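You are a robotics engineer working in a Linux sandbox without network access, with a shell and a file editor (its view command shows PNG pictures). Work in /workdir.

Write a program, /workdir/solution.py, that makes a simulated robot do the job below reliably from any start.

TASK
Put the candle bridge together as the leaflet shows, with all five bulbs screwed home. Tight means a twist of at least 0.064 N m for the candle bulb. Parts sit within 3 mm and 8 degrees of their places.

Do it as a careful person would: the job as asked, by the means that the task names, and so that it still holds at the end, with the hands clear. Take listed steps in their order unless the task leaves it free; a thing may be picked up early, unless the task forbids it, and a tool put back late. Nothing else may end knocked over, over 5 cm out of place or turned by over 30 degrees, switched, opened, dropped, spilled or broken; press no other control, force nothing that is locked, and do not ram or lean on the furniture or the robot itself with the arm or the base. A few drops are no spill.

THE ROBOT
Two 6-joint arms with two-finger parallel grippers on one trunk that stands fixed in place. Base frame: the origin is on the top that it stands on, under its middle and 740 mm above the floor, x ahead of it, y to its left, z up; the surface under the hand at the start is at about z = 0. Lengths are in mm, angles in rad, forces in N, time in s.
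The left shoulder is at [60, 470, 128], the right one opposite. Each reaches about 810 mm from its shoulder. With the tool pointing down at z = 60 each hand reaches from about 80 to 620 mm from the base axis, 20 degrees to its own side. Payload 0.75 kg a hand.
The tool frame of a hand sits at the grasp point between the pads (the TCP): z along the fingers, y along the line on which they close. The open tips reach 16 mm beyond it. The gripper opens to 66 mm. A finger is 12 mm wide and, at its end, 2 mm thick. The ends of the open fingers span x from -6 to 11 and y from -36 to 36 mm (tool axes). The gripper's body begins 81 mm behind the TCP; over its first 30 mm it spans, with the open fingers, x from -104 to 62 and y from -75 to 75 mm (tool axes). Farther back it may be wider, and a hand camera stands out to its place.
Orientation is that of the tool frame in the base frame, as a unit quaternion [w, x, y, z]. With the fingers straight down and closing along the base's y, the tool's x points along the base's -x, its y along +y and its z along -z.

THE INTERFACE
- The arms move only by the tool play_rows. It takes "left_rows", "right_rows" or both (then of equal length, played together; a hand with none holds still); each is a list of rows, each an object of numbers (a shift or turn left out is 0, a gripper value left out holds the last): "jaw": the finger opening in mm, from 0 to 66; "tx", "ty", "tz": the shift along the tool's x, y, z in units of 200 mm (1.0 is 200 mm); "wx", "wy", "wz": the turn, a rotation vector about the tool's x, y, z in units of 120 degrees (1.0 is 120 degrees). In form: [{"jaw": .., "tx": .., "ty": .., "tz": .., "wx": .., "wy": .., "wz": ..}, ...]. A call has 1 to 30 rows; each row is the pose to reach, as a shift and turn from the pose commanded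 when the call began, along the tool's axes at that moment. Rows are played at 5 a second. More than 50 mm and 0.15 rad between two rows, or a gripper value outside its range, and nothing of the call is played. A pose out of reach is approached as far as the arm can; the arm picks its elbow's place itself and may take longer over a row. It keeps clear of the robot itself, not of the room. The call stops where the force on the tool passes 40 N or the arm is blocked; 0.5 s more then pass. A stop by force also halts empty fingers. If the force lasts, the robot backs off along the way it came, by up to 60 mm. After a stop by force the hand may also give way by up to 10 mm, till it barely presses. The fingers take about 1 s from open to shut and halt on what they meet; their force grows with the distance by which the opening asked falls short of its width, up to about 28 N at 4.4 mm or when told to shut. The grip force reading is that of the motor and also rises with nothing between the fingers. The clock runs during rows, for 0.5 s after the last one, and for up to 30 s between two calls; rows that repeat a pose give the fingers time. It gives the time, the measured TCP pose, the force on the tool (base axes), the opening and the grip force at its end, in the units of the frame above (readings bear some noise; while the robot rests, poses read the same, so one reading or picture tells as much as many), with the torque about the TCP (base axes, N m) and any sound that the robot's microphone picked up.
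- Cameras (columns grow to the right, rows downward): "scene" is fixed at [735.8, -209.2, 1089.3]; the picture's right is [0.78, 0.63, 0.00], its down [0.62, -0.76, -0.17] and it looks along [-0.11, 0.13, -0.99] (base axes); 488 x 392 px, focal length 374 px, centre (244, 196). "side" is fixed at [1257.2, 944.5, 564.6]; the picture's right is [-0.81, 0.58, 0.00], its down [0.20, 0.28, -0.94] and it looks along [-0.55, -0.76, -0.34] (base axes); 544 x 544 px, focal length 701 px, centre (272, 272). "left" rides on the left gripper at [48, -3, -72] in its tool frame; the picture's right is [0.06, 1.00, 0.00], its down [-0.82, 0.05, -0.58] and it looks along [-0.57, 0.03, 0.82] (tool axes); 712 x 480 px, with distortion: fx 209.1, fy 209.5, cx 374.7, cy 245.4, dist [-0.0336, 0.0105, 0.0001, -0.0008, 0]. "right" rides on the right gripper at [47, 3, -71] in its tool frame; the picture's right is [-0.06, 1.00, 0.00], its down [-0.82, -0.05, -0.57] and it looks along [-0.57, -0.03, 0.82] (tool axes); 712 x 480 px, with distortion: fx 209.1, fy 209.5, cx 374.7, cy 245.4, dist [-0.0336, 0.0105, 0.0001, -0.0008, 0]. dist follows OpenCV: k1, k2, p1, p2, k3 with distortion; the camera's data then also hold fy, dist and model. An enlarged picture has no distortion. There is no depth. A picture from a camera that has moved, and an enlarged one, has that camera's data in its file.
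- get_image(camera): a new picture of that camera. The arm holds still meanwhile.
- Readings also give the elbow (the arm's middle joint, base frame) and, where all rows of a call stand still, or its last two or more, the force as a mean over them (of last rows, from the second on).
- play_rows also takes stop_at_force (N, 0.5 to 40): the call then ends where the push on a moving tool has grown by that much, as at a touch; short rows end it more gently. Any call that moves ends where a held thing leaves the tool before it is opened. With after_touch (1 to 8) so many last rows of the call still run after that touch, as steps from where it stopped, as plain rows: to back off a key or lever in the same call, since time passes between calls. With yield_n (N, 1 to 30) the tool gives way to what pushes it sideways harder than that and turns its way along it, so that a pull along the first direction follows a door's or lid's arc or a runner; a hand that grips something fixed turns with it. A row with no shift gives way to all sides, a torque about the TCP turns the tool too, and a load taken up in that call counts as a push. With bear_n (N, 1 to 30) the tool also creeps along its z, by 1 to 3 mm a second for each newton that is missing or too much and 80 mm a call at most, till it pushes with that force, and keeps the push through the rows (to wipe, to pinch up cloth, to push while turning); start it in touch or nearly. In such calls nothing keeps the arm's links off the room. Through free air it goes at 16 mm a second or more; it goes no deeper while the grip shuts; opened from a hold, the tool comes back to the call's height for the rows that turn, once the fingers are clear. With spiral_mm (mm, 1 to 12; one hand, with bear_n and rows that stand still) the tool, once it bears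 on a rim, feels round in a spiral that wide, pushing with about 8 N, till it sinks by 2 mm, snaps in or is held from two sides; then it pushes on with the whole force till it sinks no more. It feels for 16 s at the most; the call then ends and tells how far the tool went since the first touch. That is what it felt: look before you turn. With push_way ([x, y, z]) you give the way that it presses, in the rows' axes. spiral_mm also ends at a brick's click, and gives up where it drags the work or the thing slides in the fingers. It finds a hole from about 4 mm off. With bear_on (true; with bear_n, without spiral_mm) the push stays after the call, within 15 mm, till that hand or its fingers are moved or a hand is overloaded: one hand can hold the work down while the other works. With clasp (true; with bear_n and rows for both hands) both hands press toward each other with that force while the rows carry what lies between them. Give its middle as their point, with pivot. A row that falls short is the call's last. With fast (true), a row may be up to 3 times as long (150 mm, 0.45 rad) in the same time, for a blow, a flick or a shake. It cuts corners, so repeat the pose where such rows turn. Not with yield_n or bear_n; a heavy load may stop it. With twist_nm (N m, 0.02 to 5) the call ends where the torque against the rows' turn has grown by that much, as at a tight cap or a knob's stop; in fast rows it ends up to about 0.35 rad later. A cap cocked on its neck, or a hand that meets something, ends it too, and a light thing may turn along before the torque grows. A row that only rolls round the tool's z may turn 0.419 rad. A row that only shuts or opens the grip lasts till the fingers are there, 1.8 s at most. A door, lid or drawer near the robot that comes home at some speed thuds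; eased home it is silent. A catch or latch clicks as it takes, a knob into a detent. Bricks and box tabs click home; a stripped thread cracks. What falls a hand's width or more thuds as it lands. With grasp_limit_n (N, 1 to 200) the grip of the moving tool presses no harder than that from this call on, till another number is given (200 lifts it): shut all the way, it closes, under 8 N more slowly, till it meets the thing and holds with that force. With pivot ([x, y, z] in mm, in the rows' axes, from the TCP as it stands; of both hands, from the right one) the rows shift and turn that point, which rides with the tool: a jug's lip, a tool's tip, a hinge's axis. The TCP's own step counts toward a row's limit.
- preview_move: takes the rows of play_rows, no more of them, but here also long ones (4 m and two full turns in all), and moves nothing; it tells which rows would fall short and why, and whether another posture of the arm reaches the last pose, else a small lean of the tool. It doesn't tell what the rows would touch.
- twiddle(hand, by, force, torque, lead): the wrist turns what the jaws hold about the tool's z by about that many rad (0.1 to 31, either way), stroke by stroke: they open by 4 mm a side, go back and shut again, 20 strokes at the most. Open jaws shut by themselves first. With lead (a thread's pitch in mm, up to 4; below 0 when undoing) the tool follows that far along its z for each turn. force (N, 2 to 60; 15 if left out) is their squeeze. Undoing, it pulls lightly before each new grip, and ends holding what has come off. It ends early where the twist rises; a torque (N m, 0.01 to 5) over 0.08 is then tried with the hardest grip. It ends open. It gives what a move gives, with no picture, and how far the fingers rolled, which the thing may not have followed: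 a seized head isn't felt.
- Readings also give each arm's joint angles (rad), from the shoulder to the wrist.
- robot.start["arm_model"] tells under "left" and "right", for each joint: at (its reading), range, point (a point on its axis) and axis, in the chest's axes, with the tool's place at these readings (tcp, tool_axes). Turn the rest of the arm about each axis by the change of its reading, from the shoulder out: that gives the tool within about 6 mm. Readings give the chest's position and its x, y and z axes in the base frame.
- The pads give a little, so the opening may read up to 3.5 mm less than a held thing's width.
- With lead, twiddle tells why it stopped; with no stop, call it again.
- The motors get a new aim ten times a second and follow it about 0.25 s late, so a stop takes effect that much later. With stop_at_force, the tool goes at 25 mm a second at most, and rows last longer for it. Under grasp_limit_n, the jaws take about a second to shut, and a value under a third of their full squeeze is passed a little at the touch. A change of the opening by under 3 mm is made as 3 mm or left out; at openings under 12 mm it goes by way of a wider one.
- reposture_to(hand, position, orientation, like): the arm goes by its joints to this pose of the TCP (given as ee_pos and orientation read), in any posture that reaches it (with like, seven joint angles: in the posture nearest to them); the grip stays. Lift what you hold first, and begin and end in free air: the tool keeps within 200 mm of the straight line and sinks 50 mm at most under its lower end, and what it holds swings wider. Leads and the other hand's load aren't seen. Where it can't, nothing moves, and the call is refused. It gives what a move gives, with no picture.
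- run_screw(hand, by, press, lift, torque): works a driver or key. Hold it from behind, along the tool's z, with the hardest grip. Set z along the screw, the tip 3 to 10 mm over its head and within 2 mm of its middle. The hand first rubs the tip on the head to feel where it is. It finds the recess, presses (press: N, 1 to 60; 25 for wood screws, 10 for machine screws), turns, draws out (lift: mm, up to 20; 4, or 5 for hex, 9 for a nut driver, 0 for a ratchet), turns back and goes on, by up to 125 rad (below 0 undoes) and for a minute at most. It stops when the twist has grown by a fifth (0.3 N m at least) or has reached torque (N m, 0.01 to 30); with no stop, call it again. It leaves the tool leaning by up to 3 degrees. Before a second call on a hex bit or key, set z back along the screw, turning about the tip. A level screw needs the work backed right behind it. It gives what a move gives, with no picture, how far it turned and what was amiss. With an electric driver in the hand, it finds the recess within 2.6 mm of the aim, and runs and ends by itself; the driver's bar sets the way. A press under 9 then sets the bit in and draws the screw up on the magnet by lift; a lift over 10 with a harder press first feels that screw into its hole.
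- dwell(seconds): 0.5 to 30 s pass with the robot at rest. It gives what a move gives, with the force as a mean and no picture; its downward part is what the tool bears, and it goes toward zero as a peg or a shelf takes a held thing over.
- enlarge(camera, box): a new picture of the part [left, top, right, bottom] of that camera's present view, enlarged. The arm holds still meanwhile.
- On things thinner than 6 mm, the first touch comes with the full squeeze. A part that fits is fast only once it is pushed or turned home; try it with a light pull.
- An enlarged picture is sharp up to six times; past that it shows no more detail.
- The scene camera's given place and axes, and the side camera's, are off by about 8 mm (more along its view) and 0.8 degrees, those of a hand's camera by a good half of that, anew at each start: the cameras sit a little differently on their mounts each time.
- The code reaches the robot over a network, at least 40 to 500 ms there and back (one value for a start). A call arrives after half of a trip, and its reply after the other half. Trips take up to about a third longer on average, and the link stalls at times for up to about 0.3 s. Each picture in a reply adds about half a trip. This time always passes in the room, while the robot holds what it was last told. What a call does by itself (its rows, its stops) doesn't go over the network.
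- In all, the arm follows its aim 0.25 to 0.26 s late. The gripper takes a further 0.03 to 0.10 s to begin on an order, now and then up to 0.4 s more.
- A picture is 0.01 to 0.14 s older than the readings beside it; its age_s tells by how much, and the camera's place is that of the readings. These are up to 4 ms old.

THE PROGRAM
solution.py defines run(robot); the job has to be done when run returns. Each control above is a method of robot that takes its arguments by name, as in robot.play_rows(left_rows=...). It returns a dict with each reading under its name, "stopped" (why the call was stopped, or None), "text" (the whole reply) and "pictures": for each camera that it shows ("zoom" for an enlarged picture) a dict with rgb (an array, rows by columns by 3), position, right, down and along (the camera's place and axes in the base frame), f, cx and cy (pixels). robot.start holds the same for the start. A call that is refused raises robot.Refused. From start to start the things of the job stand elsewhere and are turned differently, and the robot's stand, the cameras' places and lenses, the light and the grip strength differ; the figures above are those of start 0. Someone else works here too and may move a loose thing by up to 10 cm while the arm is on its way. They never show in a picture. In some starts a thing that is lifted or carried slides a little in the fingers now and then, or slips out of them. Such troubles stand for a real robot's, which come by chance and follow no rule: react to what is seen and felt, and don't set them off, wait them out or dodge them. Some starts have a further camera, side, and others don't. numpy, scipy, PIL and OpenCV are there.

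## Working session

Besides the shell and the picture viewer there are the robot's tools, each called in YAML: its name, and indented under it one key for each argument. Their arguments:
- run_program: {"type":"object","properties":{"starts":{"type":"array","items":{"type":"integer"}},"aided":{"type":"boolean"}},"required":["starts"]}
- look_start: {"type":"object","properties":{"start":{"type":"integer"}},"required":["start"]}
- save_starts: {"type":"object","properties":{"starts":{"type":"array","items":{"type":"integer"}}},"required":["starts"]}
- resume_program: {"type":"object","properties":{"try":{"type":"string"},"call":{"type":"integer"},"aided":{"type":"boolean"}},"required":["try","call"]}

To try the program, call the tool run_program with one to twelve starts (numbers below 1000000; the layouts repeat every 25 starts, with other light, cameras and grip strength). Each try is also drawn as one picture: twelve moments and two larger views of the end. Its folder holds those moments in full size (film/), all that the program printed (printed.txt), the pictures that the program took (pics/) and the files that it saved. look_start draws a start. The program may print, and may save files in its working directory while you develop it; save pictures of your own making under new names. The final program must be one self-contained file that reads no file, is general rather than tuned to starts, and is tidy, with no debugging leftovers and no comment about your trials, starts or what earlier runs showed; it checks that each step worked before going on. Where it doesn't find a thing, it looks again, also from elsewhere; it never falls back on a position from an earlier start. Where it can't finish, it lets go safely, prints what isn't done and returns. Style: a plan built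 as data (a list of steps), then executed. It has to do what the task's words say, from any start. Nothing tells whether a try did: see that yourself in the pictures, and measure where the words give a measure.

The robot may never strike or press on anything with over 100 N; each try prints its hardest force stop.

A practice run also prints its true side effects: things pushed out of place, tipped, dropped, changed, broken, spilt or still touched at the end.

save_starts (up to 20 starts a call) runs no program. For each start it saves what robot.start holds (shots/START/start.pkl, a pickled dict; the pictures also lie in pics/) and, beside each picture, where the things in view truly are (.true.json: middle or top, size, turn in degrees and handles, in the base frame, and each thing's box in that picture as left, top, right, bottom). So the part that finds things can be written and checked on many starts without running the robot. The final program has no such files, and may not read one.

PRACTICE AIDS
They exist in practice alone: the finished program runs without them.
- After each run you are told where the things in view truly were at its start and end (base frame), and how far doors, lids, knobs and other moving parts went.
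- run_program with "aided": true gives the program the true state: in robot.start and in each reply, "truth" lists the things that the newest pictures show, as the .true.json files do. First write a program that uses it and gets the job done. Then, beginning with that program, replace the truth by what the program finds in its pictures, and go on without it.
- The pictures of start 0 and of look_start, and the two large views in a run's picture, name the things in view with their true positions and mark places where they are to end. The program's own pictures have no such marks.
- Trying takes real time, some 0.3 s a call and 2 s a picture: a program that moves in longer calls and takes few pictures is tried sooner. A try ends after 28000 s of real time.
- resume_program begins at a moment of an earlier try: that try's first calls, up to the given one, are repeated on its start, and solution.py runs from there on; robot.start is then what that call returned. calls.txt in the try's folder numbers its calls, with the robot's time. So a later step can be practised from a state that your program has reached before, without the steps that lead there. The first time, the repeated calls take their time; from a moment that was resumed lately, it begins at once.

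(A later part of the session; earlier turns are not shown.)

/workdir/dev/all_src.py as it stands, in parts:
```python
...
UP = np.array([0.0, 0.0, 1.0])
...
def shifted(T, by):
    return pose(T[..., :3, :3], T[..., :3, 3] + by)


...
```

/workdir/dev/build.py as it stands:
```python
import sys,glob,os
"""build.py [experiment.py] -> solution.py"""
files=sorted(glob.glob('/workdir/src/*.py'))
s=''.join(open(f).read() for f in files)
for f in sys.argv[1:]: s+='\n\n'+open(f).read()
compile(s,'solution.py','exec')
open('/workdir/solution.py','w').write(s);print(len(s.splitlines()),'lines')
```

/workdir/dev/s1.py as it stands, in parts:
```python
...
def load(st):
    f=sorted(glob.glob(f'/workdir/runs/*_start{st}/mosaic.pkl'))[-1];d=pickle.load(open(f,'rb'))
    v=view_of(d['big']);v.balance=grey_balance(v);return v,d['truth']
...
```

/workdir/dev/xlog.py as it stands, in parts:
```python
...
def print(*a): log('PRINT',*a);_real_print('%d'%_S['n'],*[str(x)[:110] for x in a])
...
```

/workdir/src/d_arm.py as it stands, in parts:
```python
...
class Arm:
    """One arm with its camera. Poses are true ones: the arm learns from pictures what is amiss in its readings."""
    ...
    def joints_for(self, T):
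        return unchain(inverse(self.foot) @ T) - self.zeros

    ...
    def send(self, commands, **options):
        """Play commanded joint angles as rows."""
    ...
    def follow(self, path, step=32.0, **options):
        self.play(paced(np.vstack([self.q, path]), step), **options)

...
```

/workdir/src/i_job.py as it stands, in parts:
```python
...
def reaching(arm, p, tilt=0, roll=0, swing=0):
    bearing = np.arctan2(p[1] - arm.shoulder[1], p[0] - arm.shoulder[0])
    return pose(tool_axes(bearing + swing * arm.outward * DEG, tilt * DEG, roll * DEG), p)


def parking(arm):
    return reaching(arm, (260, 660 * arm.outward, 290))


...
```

```bash
cd /workdir/dev; cat > r1.py <<'E'
import pickle,numpy as np
np.set_printoptions(precision=1,suppress=True,linewidth=200)
L=pickle.load(open('../runs/019_start0/L.pkl','rb'))
c0=L[0][2]
for k,(tag,t,c,q,F,T) in enumerate(L):
    if k<56 or tag in('j4','j2'): print('%-6s %6.1f'%(tag,t),(c-c0)*1000,(q-c0)*1000,(q-c)*1000,F)
E
python3 r1.py; head -c 1500 ../runs/019_start0/printed.txt
```

```text
far       2.8 [0. 0. 0. 0. 0. 0.] [-3.8  0.6  0.  -1.6  3.2 -7.1] [-3.8  0.6  0.  -1.6  3.2 -7.1] [-2.0, 1.2, 0.1]
dwell     4.2 [0. 0. 0. 0. 0. 0.] [-3.5  1.1 -0.1 -1.9  2.6 -4.3] [-3.5  1.1 -0.1 -1.9  2.6 -4.3] [-2.1, 1.3, 0.6]
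dwell     5.5 [0. 0. 0. 0. 0. 0.] [-3.4  1.3  0.2 -1.9  2.1 -4.1] [-3.4  1.3  0.2 -1.9  2.1 -4.1] [-0.8, 0.9, -0.4]
dwell     6.9 [0. 0. 0. 0. 0. 0.] [-2.7  1.8  0.1 -2.1  1.7 -3.4] [-2.7  1.8  0.1 -2.1  1.7 -3.4] [-1.8, 0.9, 0.0]
z-12      8.2 [  0.  -21.6  44.7   0.  -42.7   0. ] [ -4.2  -0.6  43.4   0.2 -38.3  -5.5] [-4.2 20.9 -1.3  0.2  4.3 -5.5] [7.6, -4.7, 2.6]
dwell     9.5 [  0.  -21.6  44.7   0.  -42.7   0. ] [ -4.2  -1.5  44.4   0.2 -38.5  -5.5] [-4.2 20.1 -0.3  0.2  4.2 -5.5] [7.4, -4.1, 3.0]
dwell    10.9 [  0.  -21.6  44.7   0.  -42.7   0. ] [ -4.2  -2.   44.9   0.2 -38.4  -5.5] [-4.2 19.5  0.1  0.2  4.3 -5.5] [7.2, -5.2, 2.3]
z-12     12.2 [  0.  -23.4  86.1   0.  -81.5   0. ] [ -4.1  -3.1  85.2   0.2 -77.7  -5.3] [-4.1 20.3 -0.9  0.2  3.8 -5.3] [7.9, -3.8, 2.2]
dwell    13.5 [  0.  -23.4  86.1   0.  -81.5   0. ] [ -4.1  -4.   86.9   0.2 -78.5  -5.4] [-4.1 19.4  0.8  0.2  3.  -5.4] [6.5, -3.6, 1.6]
dwell    15.0 [  0.  -23.4  86.1   0.  -81.5   0. ] [ -4.1  -4.5  87.8   0.2 -78.8  -5.3] [-4.1 18.9  1.6  0.2  2.7 -5.3] [6.9, -4.8, 1.7]
z12      16.3 [  0.   -0.1  27.4   0.  -34.7   0. ] [ -3.7  -3.7  48.    0.1 -40.   -5. ] [-3.7 -3.6 20.6  0.1 -5.3 -5. ] [-5.7, 4.1, -3.2]
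dwell    17.6 [  0.   -0.1  27.4   0.  -34.7   0. ] [ -3.7  -3.   46.    0.1 -38.6  -5. ] [-3.7 -2.9 18.6  0.1 -3.9 -5. ] [-6.5, 3.4, -3.8]
dwell    19.0 [  0.   -0.1  27.4   0.  -34.7   0. ] [ -2.8  -2.6  44.9  -2.1 -38.6  -3.5] [-2.8 -2.5 17.5 -2.1 -3.9 -3.5] [-6.5, 3.9, -3.4]
z-12     21.0 [  0.  -24.   86.2   0.  -81.7   0. ] [ -2.3  -3.4  79.2  -4.1 -72.7  -2.7] [-2.3 20.6 -7.  -4.1  9.  -2.7] [7.2, -4.3, 3.3]
dwell    22.4 [  0.  -24.   86.2   0.  -81.7   0. ] [ -2.2  -3.5  79.   -3.9 -72.3  -5.2] [-2.2 20.5 -7.2 -3.9  9.4 -5.2] [5.8, -4.3, 1.4]
dwell    23.7 [  0.  -24.   86.2   0.  -81.7   0. ] [ -2.1  -4.   79.5  -3.9 -72.2  -5.1] [-2.1 20.  -6.7 -3.9  9.5 -5.1] [4.9, -3.2, 1.2]
z3       24.9 [  0.   -1.9  52.7   0.  -59.4   0. ] [ -2.5  -5.2  70.1  -3.2 -63.6  -5.5] [-2.5 -3.2 17.4 -3.2 -4.3 -5.5] [-6.2, 3.5, -3.5]
dwell    26.2 [  0.   -1.9  52.7   0.  -59.4   0. ] [ -2.4  -3.4  67.   -3.3 -62.4  -5.4] [-2.4 -1.5 14.3 -3.3 -3.  -5.4] [-6.2, 3.5, -2.7]
dwell    27.6 [  0.   -1.9  52.7   0.  -59.4   0. ] [ -2.2  -2.7  65.6  -3.3 -61.6  -5.2] [-2.2 -0.8 12.9 -3.3 -2.3 -5.2] [-6.0, 2.9, -3.2]
z-3      28.7 [  0.  -21.8  73.5   0.  -73.5   0. ] [ -1.5  -3.1  66.2  -5.7 -68.9  -3.8] [-1.5 18.8 -7.2 -5.7  4.6 -3.8] [4.8, -3.4, 1.7]
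dwell    30.1 [  0.  -21.8  73.5   0.  -73.5   0. ] [ -1.9  -1.3  63.2  -4.2 -65.1  -4.3] [ -1.9  20.5 -10.2  -4.2   8.4  -4.3] [3.7, -3.2, 1.4]
dwell    31.6 [  0.  -21.8  73.5   0.  -73.5   0. ] [ -1.8  -1.9  64.1  -4.3 -65.4  -4.3] [-1.8 19.9 -9.4 -4.3  8.1 -4.3] [3.8, -2.7, 2.1]
z-1      32.6 [  0.  -21.8  64.6   0.  -70.4   0. ] [ -1.7  -3.7  67.2   0.5 -69.4  -2.4] [-1.7 18.1  2.6  0.5  1.  -2.4] [2.4, -1.3, -1.5]
dwell    34.0 [  0.  -21.8  64.6   0.  -70.4   0. ] [ -1.7  -3.6  66.1   0.5 -68.4  -2.4] [-1.7 18.2  1.5  0.5  2.  -2.4] [2.0, -0.5, -0.9]
dwell    35.3 [  0.  -21.8  64.6   0.  -70.4   0. ] [ -1.8  -3.9  65.9   0.5 -67.9  -2.5] [-1.8 17.9  1.3  0.5  2.5 -2.5] [2.0, -1.4, -0.7]
z-1      36.4 [  0.  -21.8  66.4   0.  -72.8   0. ] [ -2.   -5.   66.8   1.1 -69.6  -2.7] [-2.  16.8  0.4  1.1  3.2 -2.7] [2.1, -1.2, -0.8]
dwell    37.8 [  0.  -21.8  66.4   0.  -72.8   0. ] [ -1.7  -4.8  65.9   1.  -68.9  -2.4] [-1.7 17.  -0.5  1.   4.  -2.4] [1.2, -2.4, -0.6]
dwell    39.2 [  0.  -21.8  66.4   0.  -72.8   0. ] [ -1.7  -4.8  65.1   1.  -68.2  -2.4] [-1.7 17.1 -1.2  1.   4.7 -2.4] [1.2, -1.7, -0.2]
z1       40.2 [  0.  -21.8  45.6   0.  -62.2   0. ] [ -1.8  -6.4  60.1  -2.6 -62.7  -4.3] [-1.8 15.5 14.5 -2.6 -0.5 -4.3] [-2.1, 1.1, -2.5]
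dwell    41.7 [  0.  -21.8  45.6   0.  -62.2   0. ] [ -1.6  -5.5  56.8  -2.6 -60.2  -4.1] [-1.6 16.3 11.2 -2.6  2.  -4.1] [-1.4, 0.1, -3.6]
dwell    43.1 [  0.  -21.8  45.6   0.  -62.2   0. ] [ -1.7  -6.5  57.   -2.  -61.3  -4.3] [-1.7 15.3 11.4 -2.   0.9 -4.3] [-1.5, -0.1, -3.2]
z-20     44.6 [   0.   -28.1  125.1    0.  -131.1    0. ] [  -1.1   -7.7  123.8   -3.  -131.3   -3.3] [-1.1 20.4 -1.3 -3.  -0.2 -3.3] [6.1, -4.6, 3.1]
dwell    46.0 [   0.   -28.1  125.1    0.  -131.1    0. ] [  -1.    -8.3  124.6   -3.  -131.6   -3.3] [-1.  19.8 -0.5 -3.  -0.5 -3.3] [6.9, -4.6, 1.4]
dwell    47.3 [   0.   -28.1  125.1    0.  -131.1    0. ] [  -0.9   -8.8  125.4   -3.1 -131.9   -3.2] [-0.9 19.3  0.3 -3.1 -0.8 -3.2] [6.7, -4.3, 1.7]
r        48.4 [   6.3  -28.1  125.1   -5.2 -128.2    6.3] [  -0.5  -11.1  131.    -3.2 -135.1   -2.7] [-6.8 17.   5.8  2.  -7.  -9. ] [7.4, -5.6, 1.7]
dwell    49.9 [   6.3  -28.1  125.1   -5.2 -128.2    6.3] [  -0.1  -11.5  131.6   -3.2 -135.3   -2.3] [-6.5 16.6  6.5  2.  -7.2 -8.6] [7.8, -4.8, 2.3]
r        50.9 [   6.3  -39.1  140.    -5.2 -139.3    6.3] [   1.4  -20.2  138.8   -5.  -136.4   -0.7] [-5.  18.9 -1.2  0.2  3.  -6.9] [6.4, -4.4, 1.9]
dwell    52.3 [   6.3  -39.1  140.    -5.2 -139.3    6.3] [   0.8  -18.9  136.5   -3.5 -132.9   -1.4] [-5.5 20.2 -3.5  1.8  6.5 -7.6] [7.0, -4.7, 1.9]
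r        53.5 [   5.9  -41.7  138.1   -5.2 -134.8    5.8] [   1.3  -25.4  140.6   -4.4 -134.9   -0.8] [-4.6 16.4  2.5  0.8 -0.1 -6.6] [6.4, -4.8, 0.6]
dwell    54.9 [   5.9  -41.7  138.1   -5.2 -134.8    5.8] [   0.8  -26.6  141.9   -4.3 -134.9   -1.3] [-5.1 15.1  3.8  0.9 -0.1 -7.1] [7.1, -5.2, 1.9]
r        56.2 [   5.8  -23.8  121.3   -5.2 -128.9    5.8] [   1.6  -26.4  141.7   -5.6 -131.1   -0.3] [-4.2 -2.7 20.4 -0.4 -2.1 -6.1] [-3.4, 1.2, -1.8]
dwell    57.6 [   5.8  -23.8  121.3   -5.2 -128.9    5.8] [   1.9  -26.3  140.2   -5.7 -129.7   -0. ] [-3.9 -2.5 18.9 -0.5 -0.7 -5.8] [-5.1, 2.4, -2.1]
r        58.7 [  -4.2  -47.9  144.    -5.2 -135.2   -8.3] [   2.4  -31.   146.    -7.5 -131.4   -1.3] [ 6.7 16.9  2.  -2.3  3.7  7. ] [6.7, -3.9, 1.7]
dwell    60.1 [  -4.2  -47.9  144.    -5.2 -135.2   -8.3] [   1.7  -31.8  147.2   -7.6 -131.8   -0.1] [ 5.9 16.1  3.2 -2.4  3.4  8.2] [6.7, -3.5, 1.1]
r        61.2 [   7.3  -27.5  128.8   -5.2 -135.2    7.6] [   6.   -32.1  147.4  -10.9 -138.7    5.2] [-1.2 -4.6 18.7 -5.7 -3.5 -2.4] [-0.8, -0.1, 0.3]
dwell    62.6 [   7.3  -27.5  128.8   -5.2 -135.2    7.6] [   6.1  -31.3  145.9   -9.  -137.3    5.1] [-1.1 -3.8 17.1 -3.7 -2.2 -2.5] [-3.9, 2.1, -1.5]
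r        63.7 [  -0.4  -52.8  147.1   -7.  -140.3   -3.6] [   7.   -31.7  146.6  -11.1 -138.1    6.2] [ 7.3 21.1 -0.6 -4.2  2.2  9.7] [5.1, -2.7, 0.6]
dwell    65.1 [  -0.4  -52.8  147.1   -7.  -140.3   -3.6] [   6.8  -32.1  146.4  -11.1 -137.6    6. ] [ 7.2 20.8 -0.8 -4.1  2.7  9.6] [4.8, -1.8, 0.1]
r        66.2 [  14.4  -55.7  145.9  -13.3 -132.7   15.7] [   9.8  -34.7  146.7  -11.8 -135.3    9. ] [-4.6 21.   0.8  1.6 -2.6 -6.7] [6.3, -5.7, 1.0]
dwell    67.7 [  14.4  -55.7  145.9  -13.3 -132.7   15.7] [  10.3  -35.3  146.9  -11.9 -134.9    9.6] [-4.1 20.4  1.   1.4 -2.2 -6.2] [5.1, -4.3, 1.2]
r        68.7 [  -4.2  -61.1  155.6   -8.  -141.1   -7.2] [   1.3  -36.4  148.9   -9.8 -135.9    0.3] [ 5.5 24.8 -6.8 -1.8  5.2  7.6] [6.6, -4.2, 1.6]
dwell    70.1 [  -4.2  -61.1  155.6   -8.  -141.1   -7.2] [   1.3  -36.4  150.4  -10.3 -135.4    0.4] [ 5.5 24.7 -5.2 -2.3  5.7  7.6] [7.7, -3.8, 1.7]
r        71.2 [  -4.2  -57.6  150.1   -8.  -141.1   -7.2] [   2.2  -38.6  154.2  -14.8 -144.4    1.8] [ 6.4 19.   4.1 -6.7 -3.3  9.1] [6.5, -4.1, 2.2]
dwell    72.5 [  -4.2  -57.6  150.1   -8.  -141.1   -7.2] [   2.1  -39.   154.3  -14.7 -144.2    1.7] [ 6.2 18.6  4.2 -6.7 -3.1  8.9] [7.2, -4.7, 2.5]
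j0       73.8 [  -1.2  -57.6  150.1   -8.  -141.1   -7.2] [   1.3  -39.5  154.5  -14.5 -143.8    0.9] [ 2.5 18.1  4.4 -6.5 -2.7  8.2] [6.6, -4.7, 1.7]
j0       74.8 [   1.8  -57.6  150.1   -8.  -141.1   -7.2] [   1.3  -40.3  152.7  -14.5 -141.2    0.8] [-0.5 17.3  2.6 -6.5 -0.1  8.1] [7.4, -4.5, 1.9]
j2      126.2 [  -4.2  -57.6  153.1   -8.  -141.1   -7.2] [  -1.5  -41.7  159.3  -11.1 -139.6   -6.7] [ 2.7 16.   6.2 -3.1  1.5  0.6] [7.1, -4.1, 1.4]
j2      127.3 [  -4.2  -57.6  156.1   -8.  -141.1   -7.2] [  -1.9  -44.2  165.4  -10.5 -145.1   -7.1] [ 2.3 13.4  9.3 -2.4 -4.   0.1] [7.9, -4.7, 1.4]
j2      128.3 [  -4.2  -57.6  159.1   -8.  -141.1   -7.2] [  -2.2  -45.7  171.3  -10.4 -149.5   -7.4] [ 2.  11.9 12.2 -2.4 -8.4 -0.1] [7.7, -5.2, 2.7]
j2      129.4 [  -4.2  -57.6  162.1   -8.  -141.1   -7.2] [  -1.7  -46.6  173.7  -10.3 -144.7   -7. ] [ 2.4 11.  11.6 -2.3 -3.6  0.3] [0.3, 0.9, -2.0]
j2      130.6 [  -4.2  -57.6  165.1   -8.  -141.1   -7.2] [  -1.7  -46.6  173.   -10.3 -144.    -7. ] [ 2.4 11.   7.9 -2.3 -3.   0.3] [1.7, -0.4, -0.7]
j2      131.6 [  -4.2  -57.6  168.1   -8.  -141.1   -7.2] [  -2.   -47.2  173.6  -10.2 -144.    -7.2] [ 2.2 10.4  5.5 -2.2 -2.9  0. ] [2.4, -1.9, 1.1]
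j2      132.7 [  -4.2  -57.6  171.1   -8.  -141.1   -7.2] [  -1.8  -47.4  173.9  -10.3 -144.1   -7. ] [ 2.4 10.2  2.8 -2.2 -3.   0.2] [2.2, -2.1, 1.0]
j2      134.1 [  -4.2  -57.6  174.1   -8.  -141.1   -7.2] [  -2.1  -48.1  186.7  -11.4 -152.4   -7.1] [  2.1   9.5  12.6  -3.3 -11.3   0.2] [4.0, -1.2, 1.0]
j2      135.1 [  -4.2  -57.6  177.1   -8.  -141.1   -7.2] [  -2.2  -48.9  188.2  -11.4 -153.1   -7.1] [  2.    8.7  11.1  -3.3 -12.1   0.1] [6.2, -3.3, 1.3]
j2      136.2 [  -4.2  -57.6  180.1   -8.  -141.1   -7.2] [  -1.4  -48.8  188.2   -9.8 -144.2   -7.2] [ 2.8  8.8  8.1 -1.8 -3.1  0.1] [-1.1, 1.2, 0.0]
j2      137.2 [  -4.2  -57.6  183.1   -8.  -141.1   -7.2] [  -1.5  -49.2  188.7   -9.8 -144.3   -7.3] [ 2.7  8.5  5.6 -1.8 -3.3 -0. ] [2.9, -2.0, 1.9]
j2      138.3 [  -4.2  -57.6  186.1   -8.  -141.1   -7.2] [  -1.7  -48.9  192.2   -9.8 -148.2   -7.4] [ 2.5  8.7  6.2 -1.7 -7.1 -0.2] [5.3, -3.6, 2.1]
j2      139.4 [  -4.2  -57.6  183.1   -8.  -141.1   -7.2] [  -1.6  -49.4  193.3   -9.8 -148.8   -7.4] [ 2.6  8.2 10.2 -1.8 -7.7 -0.1] [4.4, -3.0, 2.1]
j2      140.5 [  -4.2  -57.6  180.1   -8.  -141.1   -7.2] [  -2.3  -48.5  192.4   -8.8 -144.4   -8.2] [ 1.9  9.1 12.3 -0.8 -3.3 -1. ] [0.7, 0.6, -0.7]
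j2      141.6 [  -4.2  -57.6  177.1   -8.  -141.1   -7.2] [  -2.6  -48.6  191.9   -8.8 -143.8   -8.5] [ 1.6  9.  14.8 -0.7 -2.7 -1.3] [0.4, 0.4, -0.6]
j2      142.7 [  -4.2  -57.6  174.1   -8.  -141.1   -7.2] [  -2.7  -48.9  191.4   -8.7 -142.9   -8.7] [ 1.4  8.7 17.3 -0.7 -1.8 -1.4] [-2.1, 2.5, -3.1]
j2      143.7 [  -4.2  -57.6  171.1   -8.  -141.1   -7.2] [  -2.7  -50.   190.1  -11.5 -145.4   -8.3] [ 1.5  7.6 19.  -3.5 -4.4 -1. ] [-1.3, 0.1, -3.0]
j2      144.8 [  -4.2  -57.6  168.1   -8.  -141.1   -7.2] [  -2.1  -49.7  186.6  -13.  -144.8   -7.5] [ 2.1  7.9 18.5 -5.  -3.7 -0.2] [-2.3, 1.7, -2.5]
j2      145.9 [  -4.2  -57.6  165.1   -8.  -141.1   -7.2] [  -2.4  -50.1  180.9  -12.3 -140.5   -8. ] [ 1.7  7.5 15.8 -4.3  0.6 -0.7] [-3.4, 2.2, -2.2]
j2      147.1 [  -4.2  -57.6  162.1   -8.  -141.1   -7.2] [  -2.6  -50.4  180.9   -9.5 -150.1   -7.9] [ 1.5  7.3 18.8 -1.5 -9.  -0.7] [2.4, -2.0, -0.8]
j2      148.1 [  -4.2  -57.6  159.1   -8.  -141.1   -7.2] [  -2.1  -49.5  178.7  -10.8 -144.9   -7.2] [ 2.1  8.2 19.6 -2.8 -3.9  0. ] [-2.2, 1.3, -2.4]
j2      149.2 [  -4.2  -57.6  156.1   -8.  -141.1   -7.2] [  -2.6  -50.1  173.   -10.1 -140.5   -7.9] [ 1.6  7.5 16.9 -2.1  0.6 -0.6] [-2.2, 3.0, -3.6]
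j2      150.3 [  -4.2  -57.6  153.1   -8.  -141.1   -7.2] [  -2.6  -49.6  171.2  -10.1 -139.2   -7.9] [ 1.6  8.  18.1 -2.   1.9 -0.7] [-2.3, 2.6, -2.7]
j2      151.4 [  -4.2  -57.6  150.1   -8.  -141.1   -7.2] [  -2.8  -51.6  174.3   -7.7 -148.    -8.3] [ 1.4  6.  24.3  0.3 -6.9 -1.1] [0.2, 0.4, -1.8]
j4      178.8 [  -4.2  -57.6  150.1   -8.  -138.1   -7.2] [  -3.7  -52.8  161.4   -5.3 -141.6   -9. ] [ 0.5  4.8 11.3  2.8 -3.6 -1.8] [4.8, -2.4, 1.6]
j4      179.9 [  -4.2  -57.6  150.1   -8.  -135.1   -7.2] [  -3.5  -53.   161.7   -5.3 -141.7   -8.8] [ 0.7  4.6 11.6  2.7 -6.7 -1.6] [3.1, -2.6, 0.6]
j4      181.0 [  -4.2  -57.6  150.1   -8.  -132.1   -7.2] [  -3.4  -54.4  164.4  -11.8 -142.9   -8. ] [  0.8   3.2  14.3  -3.7 -10.8  -0.8] [2.2, -1.2, -0.5]
j4      182.1 [  -4.2  -57.6  150.1   -8.  -129.1   -7.2] [  -3.5  -53.1  162.3  -10.1 -133.2   -8.9] [ 0.7  4.5 12.2 -2.  -4.1 -1.6] [0.3, -0.4, 0.7]
j4      183.3 [  -4.2  -57.6  150.1   -8.  -126.1   -7.2] [  -3.3  -53.3  162.3  -10.1 -132.9   -8.7] [ 0.9  4.3 12.2 -2.1 -6.8 -1.4] [-0.2, 0.1, -0.8]
j4      184.4 [  -4.2  -57.6  150.1   -8.  -123.1   -7.2] [  -3.4  -53.6  162.8  -10.1 -133.1   -8.8] [  0.8   4.   12.7  -2.1 -10.   -1.6] [2.3, -1.7, 0.8]
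j4      185.5 [  -4.2  -57.6  150.1   -8.  -120.1   -7.2] [  -3.6  -53.5  162.3   -8.4 -124.    -9.2] [ 0.6  4.1 12.2 -0.4 -3.9 -2. ] [-0.1, -0.4, 0.1]
j4      186.7 [  -4.2  -57.6  150.1   -8.  -117.1   -7.2] [  -3.5  -54.   162.8   -8.4 -123.9   -9.1] [ 0.7  3.6 12.7 -0.4 -6.8 -1.9] [0.3, 0.1, -0.3]
j4      187.8 [  -4.2  -57.6  150.1   -8.  -114.1   -7.2] [  -3.5  -54.   162.8   -8.4 -123.9   -9.1] [ 0.7  3.6 12.7 -0.4 -9.8 -1.9] [-0.2, 0.2, 0.0]
j4      188.9 [  -4.2  -57.6  150.1   -8.  -111.1   -7.2] [  -2.5  -53.6  162.6  -12.6 -110.5   -8.4] [ 1.7  4.  12.5 -4.6  0.6 -1.1] [-3.1, 2.7, -2.6]
j4      190.0 [  -4.2  -57.6  150.1   -8.  -108.1   -7.2] [  -2.6  -53.9  162.5  -12.  -112.2   -8.5] [ 1.6  3.7 12.4 -4.  -4.1 -1.2] [0.1, 0.5, 0.3]
j4      191.1 [  -4.2  -57.6  150.1   -8.  -105.1   -7.2] [  -2.8  -53.7  162.2  -12.  -112.1   -8.7] [ 1.4  3.9 12.1 -3.9 -7.  -1.4] [0.3, -0.3, -1.2]
j4      192.1 [  -4.2  -57.6  150.1   -8.  -108.1   -7.2] [  -2.6  -53.9  162.2  -12.  -111.8   -8.5] [ 1.6  3.8 12.1 -4.  -3.7 -1.2] [-1.9, 0.5, -0.4]
j4      193.2 [  -4.2  -57.6  150.1   -8.  -111.1   -7.2] [  -2.3  -53.8  161.8  -12.6 -109.6   -8.2] [ 1.9  3.8 11.7 -4.6  1.5 -0.9] [-4.9, 1.9, -1.8]
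j4      194.4 [  -4.2  -57.6  150.1   -8.  -114.1   -7.2] [  -2.7  -56.4  165.5  -12.2 -118.9   -8.6] [ 1.4  1.2 15.4 -4.2 -4.8 -1.3] [-0.2, 0.1, -0.3]
j4      195.5 [  -4.2  -57.6  150.1   -8.  -117.1   -7.2] [  -2.8  -55.9  164.4  -12.2 -118.3   -8.7] [ 1.4  1.8 14.3 -4.2 -1.2 -1.4] [-1.5, -0.4, -0.4]
j4      196.6 [  -4.2  -57.6  150.1   -8.  -120.1   -7.2] [  -2.7  -55.5  163.9  -12.2 -118.2   -8.5] [ 1.5  2.1 13.8 -4.2  1.9 -1.3] [-3.6, 0.2, -0.7]
j4      197.8 [  -4.2  -57.6  150.1   -8.  -123.1   -7.2] [  -3.2  -54.9  162.7  -13.8 -126.5   -8.3] [ 1.   2.7 12.6 -5.8 -3.4 -1.1] [2.1, -1.2, 1.4]
j4      198.9 [  -4.2  -57.6  150.1   -8.  -126.1   -7.2] [  -3.   -55.1  163.   -13.8 -126.6   -8.1] [ 1.1  2.5 12.9 -5.8 -0.5 -0.9] [-5.0, 2.5, -2.8]
j4      199.9 [  -4.2  -57.6  150.1   -8.  -129.1   -7.2] [  -2.7  -55.6  163.3  -14.9 -137.1   -7.6] [ 1.4  2.  13.2 -6.9 -8.  -0.4] [2.4, -1.8, 1.9]
j4      201.0 [  -4.2  -57.6  150.1   -8.  -132.1   -7.2] [  -2.7  -55.6  163.3  -14.9 -137.1   -7.6] [ 1.4  2.  13.2 -6.9 -5.  -0.4] [-1.1, 0.2, -1.2]
j4      202.1 [  -4.2  -57.6  150.1   -8.  -135.1   -7.2] [  -2.7  -55.6  163.3  -14.9 -137.1   -7.6] [ 1.4  2.  13.2 -6.9 -2.  -0.4] [1.2, -0.3, 1.1]
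j4      203.3 [  -4.2  -57.6  150.1   -8.  -138.1   -7.2] [  -2.6  -54.4  160.6  -10.2 -144.8   -7.4] [ 1.6  3.2 10.5 -2.2 -6.7 -0.1] [3.9, -3.1, 2.0]
j4      204.4 [  -4.2  -57.6  150.1   -8.  -141.1   -7.2] [  -2.1  -54.4  161.3  -11.5 -141.7   -6.7] [ 2.1  3.3 11.2 -3.5 -0.6  0.5] [-1.6, 1.9, -1.1]
t: 2.8
left_ee_pos: [480.6, 199.9, 229.0]
left_orientation: [0.098, 0.279, 0.955, -0.03]
left_force: [-2.0, 1.2, 0.1]
left_torque: [0.04, 0.08, 0.05]
left_opening: 65.9
left_gripper_force: 0.0
left_joint angles: [0.571, 0.36, 0.0, 1.089, 0.002, 1.489, 0.002]
left_elbow: [196.1, 382.9, 387.9]
right_ee_pos: [271.2, -96.1, 278.6]
right_orientation: [-0.007, -0.004, 1.0, -0.01]
right_force: [-0.6, -1.2, 0.7]
right_torque: [-0.07, 0.04, 0.01]
right_opening: 65.9
right_gripper_force: 0.1
right_joint angles: [1.056, 0.3, 0.0, 0.998, 0.003, 1.869, 1.047]
right_elbow: [132.0, -343.9, 396.9]
left joints allow a turn about the tool's z of: [2.967, -2.967]
chest position: [-0.2, -0.0, 128.0]
chest axes: [[1.0, 0.0, 0.0], [0.0, 1.0, 0.0], [0.0, 0.0, 1.0]]
-12 20 [ 0.2 -0.5  0.2] [-0.  -0.4  0.3] [-0.1 -0.3  0.4]
-12 20 [ 0.4 -0.2  0.4] [ 0.2 -0.1  0.3] [0.1 0.  0.3]
12 20 [-0.3  0.4 -0.5] [-0.2  0.3 -0.2] [ 0.   0.2 -0. ]
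-12 4 [ 0.4 -0.4  2.1] [ 0.4 -0.3  2.2] [ 0.3 -0.2  2.3]
3 20 [-0.1 -0.   0.4] [ 0.3 -0.2  0.5] [ 0.5 -0.2  0.6]
-3 20 [ 1.  -0.8  3.3] [ 1.  -0.7  3.3] [ 0.9 -0.6  3.3]
-1 20 [0.6 0.8 1. ] [0.6 0.8 1.3] [0.5 0.8 1.5]
-1 20 [0.1 0.  1.3] [0.2 0.1 1.5] [0.2 0.1 1.7]
1 20 [-0.7 -0.5  1.3] [-0.5 -0.5  1.9] [-0.4 -0.5  2.4]
-20 20 [ 1.2 -0.6  0.7] [ 1.1 -0.5  0.7] [ 1.  -0.4  0.7]
[0.52 1.23 0.5 ] [-0.92 -0.73 -1.1 ] [-0.92 -0.53 -1.1 ]
[-1.95  1.36  0.67] [ 0.65 -0.06  1.23] [0.55 0.04 1.23]
[-0.81  0.87  0.55] [ 0.11 -0.37  1.35] [-0.29 -0.37  1.55]
[0.44 0.04 0.82] [-0.94
```

```bash
cd /workdir/dev; cat > x8.py <<'E'
import pickle
np.set_printoptions(precision=1,suppress=True,linewidth=200)
def run(robot):
    L=[];rng=np.random.default_rng(1)
    for side,p,tilt,roll in (('left',(480,200,200),12,0),('right',(480,-40,190),55,20)):
        a=Arm(robot,side)
        def rec(tag): r=a.reply;L.append((side,tag,r['t'],a.command.copy(),a.q.copy(),r[side+'_joint angles'],r[side+'_ee_pos'],r[side+'_orientation'],r[side+'_force'],r[side+'_torque']))
        T=reaching(a,p,tilt,roll,0)
        a.follow(a.joints_for(shifted(T,60*UP))[None]);a.follow(a.joints_for(T)[None]);rec('far')
        C=a.command.copy()
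        # all joints at once, steps of several sizes and speeds, both ways
        for size,rows in ((.04,1),(.04,2),(.04,4),(.04,8),(.025,1),(.025,2),(.018,1),(.012,1)):
            for rep in range(2):
                s=rng.choice([-1,1],6)
                for sign in (1,-1,1):
                    a.send(np.linspace(a.command,C+sign*s*size/2,rows+1)[1:]);rec('step %g %d'%(size,rows))
        # fading dither
        for amps in ((1.5,1.2,1,.8,.6,0),(1.3,1,.7,0),(2,1.6,1.3,1.1,.9,.7,.5,.3,0)):
            for rep in range(6):
                c=C+rng.normal(size=6)*.003
                P=np.array([6,11,11,5,6,7])/1000*rng.choice([-1,1],6)
                a.send(np.array([c+P*x*(-1)**k for k,x in enumerate(amps)]));rec('dither %d'%len(amps))
        a.follow(a.joints_for(parking(a))[None])
    pickle.dump(L,open('L.pkl','wb'))
E
python3 build.py x8.py
```

```text
2237 lines
```

run_program:
  starts: [0]

```text
start 0: the program crashed; ended at 126 s after 76 calls; force stops 0; side effects: none; picture: runs/020_start0/film.png
truly, at the start (base frame, mm): candle bridge middle [460.0, 0.0, 79.0], turned 90.0 degrees; drip cup middle [662.0, -250.0, 15.0], turned 31.0 degrees; candle sleeve middle [343.0, -444.0, 10.0], turned 150.0 degrees; drip cup middle [584.0, -248.0, 14.0], turned 147.0 degrees; candle sleeve middle [579.0, -375.0, 42.0], turned 90.0 degrees; drip cup middle [515.0, -300.0, 18.0], turned 90.0 degrees; candle sleeve middle [480.0, -230.0, 28.0], turned -3.0 degrees; drip cup middle [423.0, -284.0, 18.0], turned -152.0 degrees; candle sleeve middle [423.0, -350.0, 42.0], turned 176.0 degrees; drip cup middle [309.0, -228.0, 6.0], turned -8.0 degrees; candle sleeve middle [314.0, -366.0, 30.0], turned 178.0 degrees; wooden tree middle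 [582.0, 207.0, 24.0], turned 65.0 degrees; wooden tree middle [561.0, 294.0, 32.0], turned 88.0 degrees; wooden tree middle [532.0, 209.0, 9.0], turned -2.0 degrees; wooden tree middle [601.0, 244.0, 24.0], turned -101.0 degrees; candle bulb middle [642.0, 209.0, 9.0], turned 1.0 degrees
truly, at the end (base frame, mm): candle bridge middle [460.0, 0.0, 79.0], turned 90.0 degrees; drip cup middle [662.0, -250.0, 15.0], turned 31.0 degrees; candle sleeve middle [343.0, -444.0, 10.0], turned 150.0 degrees; drip cup middle [584.0, -248.0, 14.0], turned 147.0 degrees; candle sleeve middle [579.0, -375.0, 42.0], turned 90.0 degrees; drip cup middle [515.0, -300.0, 18.0], turned 90.0 degrees; candle sleeve middle [480.0, -230.0, 28.0], turned -3.0 degrees; drip cup middle [423.0, -284.0, 18.0], turned -152.0 degrees; candle sleeve middle [423.0, -350.0, 42.0], turned 176.0 degrees; drip cup middle [309.0, -228.0, 6.0], turned -8.0 degrees; candle sleeve middle [314.0, -366.0, 30.0], turned 178.0 degrees; wooden tree middle [582.0, 207.0, 24.0], turned 65.0 degrees; wooden tree middle [561.0, 294.0, 32.0], turned 88.0 degrees; wooden tree middle [532.0, 209.0, 9.0], turned -2.0 degrees; wooden tree middle [601.0, 244.0, 24.0], turned -101.0 degrees; candle bulb middle [642.0, 209.0, 9.0], turned 1.0 degrees
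Traceback (most recent call last):
  File "solution.py", line 2229, in run
    a.send(np.linspace(a.command,C+sign*s*size/2,rows+1)[1:]);rec('step %g %d'%(size,rows))
    ~~~~~~^^^^^^^^^^^^^^^^^^^^^^^^^^^^^^^^^^^^^^^^^^^^^^^^^^^
  File "solution.py", line 807, in send
    self.read(self.robot.play_rows(**{self.side + '_rows': rows}, **options))
              ~~~~~~~~~~~~~~~~~~~~^^^^^^^^^^^^^^^^^^^^^^^^^^^^^^^^^^^^^^^^^^
Refused: row 1 steps farther than a row can; nothing moved
```

```bash
cd /workdir/dev; sed -i 's/((.04,1),(.04,2),(.04,4),(.04,8),(.025,1),(.025,2),(.018,1),(.012,1))/((.06,4),(.04,2),(.04,4),(.04,8),(.025,1),(.025,2),(.018,1),(.012,1))/; s/a.send(np.array(\[c+P\*x\*(-1)\*\*k for k,x in enumerate(amps)\]))/a.send(np.array([c+P*x*(-1)**k for k,x in enumerate(amps)]),fast=True)/' x8.py; sed -i 's/a.send(np.linspace(a.command,C+sign\*s\*size\/2,rows+1)\[1:\])/a.send(np.linspace(a.command,C+sign*s*size\/2,rows+1)[1:],fast=True)/' x8.py; grep -n "fast" x8.py; python3 build.py x8.py
```

```text
16:                    a.send(np.linspace(a.command,C+sign*s*size/2,rows+1)[1:],fast=True);rec('step %g %d'%(size,rows))
22:                a.send(np.array([c+P*x*(-1)**k for k,x in enumerate(amps)]),fast=True);rec('dither %d'%len(amps))
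2237 lines
```

run_program:
  starts: [0]

```text
start 0: the program ran to its end; ended at 242 s after 138 calls; force stops 0; side effects: none; picture: runs/021_start0/film.png
truly, at the start (base frame, mm): candle bridge middle [460.0, 0.0, 79.0], turned 90.0 degrees; drip cup middle [662.0, -250.0, 15.0], turned 31.0 degrees; candle sleeve middle [343.0, -444.0, 10.0], turned 150.0 degrees; drip cup middle [584.0, -248.0, 14.0], turned 147.0 degrees; candle sleeve middle [579.0, -375.0, 42.0], turned 90.0 degrees; drip cup middle [515.0, -300.0, 18.0], turned 90.0 degrees; candle sleeve middle [480.0, -230.0, 28.0], turned -3.0 degrees; drip cup middle [423.0, -284.0, 18.0], turned -152.0 degrees; candle sleeve middle [423.0, -350.0, 42.0], turned 176.0 degrees; drip cup middle [309.0, -228.0, 6.0], turned -8.0 degrees; candle sleeve middle [314.0, -366.0, 30.0], turned 178.0 degrees; wooden tree middle [582.0, 207.0, 24.0], turned 65.0 degrees; wooden tree middle [561.0, 294.0, 32.0], turned 88.0 degrees; wooden tree middle [532.0, 209.0, 9.0], turned -2.0 degrees; wooden tree middle [601.0, 244.0, 24.0], turned -101.0 degrees; candle bulb middle [642.0, 209.0, 9.0], turned 1.0 degrees
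truly, at the end (base frame, mm): candle bridge middle [460.0, 0.0, 79.0], turned 90.0 degrees; drip cup middle [662.0, -250.0, 15.0], turned 31.0 degrees; candle sleeve middle [343.0, -444.0, 10.0], turned 150.0 degrees; drip cup middle [584.0, -248.0, 14.0], turned 147.0 degrees; candle sleeve middle [579.0, -375.0, 42.0], turned 90.0 degrees; drip cup middle [515.0, -300.0, 18.0], turned 90.0 degrees; candle sleeve middle [480.0, -230.0, 28.0], turned -3.0 degrees; drip cup middle [423.0, -284.0, 18.0], turned -152.0 degrees; candle sleeve middle [423.0, -350.0, 42.0], turned 176.0 degrees; drip cup middle [309.0, -228.0, 6.0], turned -8.0 degrees; candle sleeve middle [314.0, -366.0, 30.0], turned 178.0 degrees; wooden tree middle [582.0, 207.0, 24.0], turned 65.0 degrees; wooden tree middle [561.0, 294.0, 32.0], turned 88.0 degrees; wooden tree middle [532.0, 209.0, 9.0], turned -2.0 degrees; wooden tree middle [601.0, 244.0, 24.0], turned -101.0 degrees; candle bulb middle [642.0, 209.0, 9.0], turned 1.0 degrees
```

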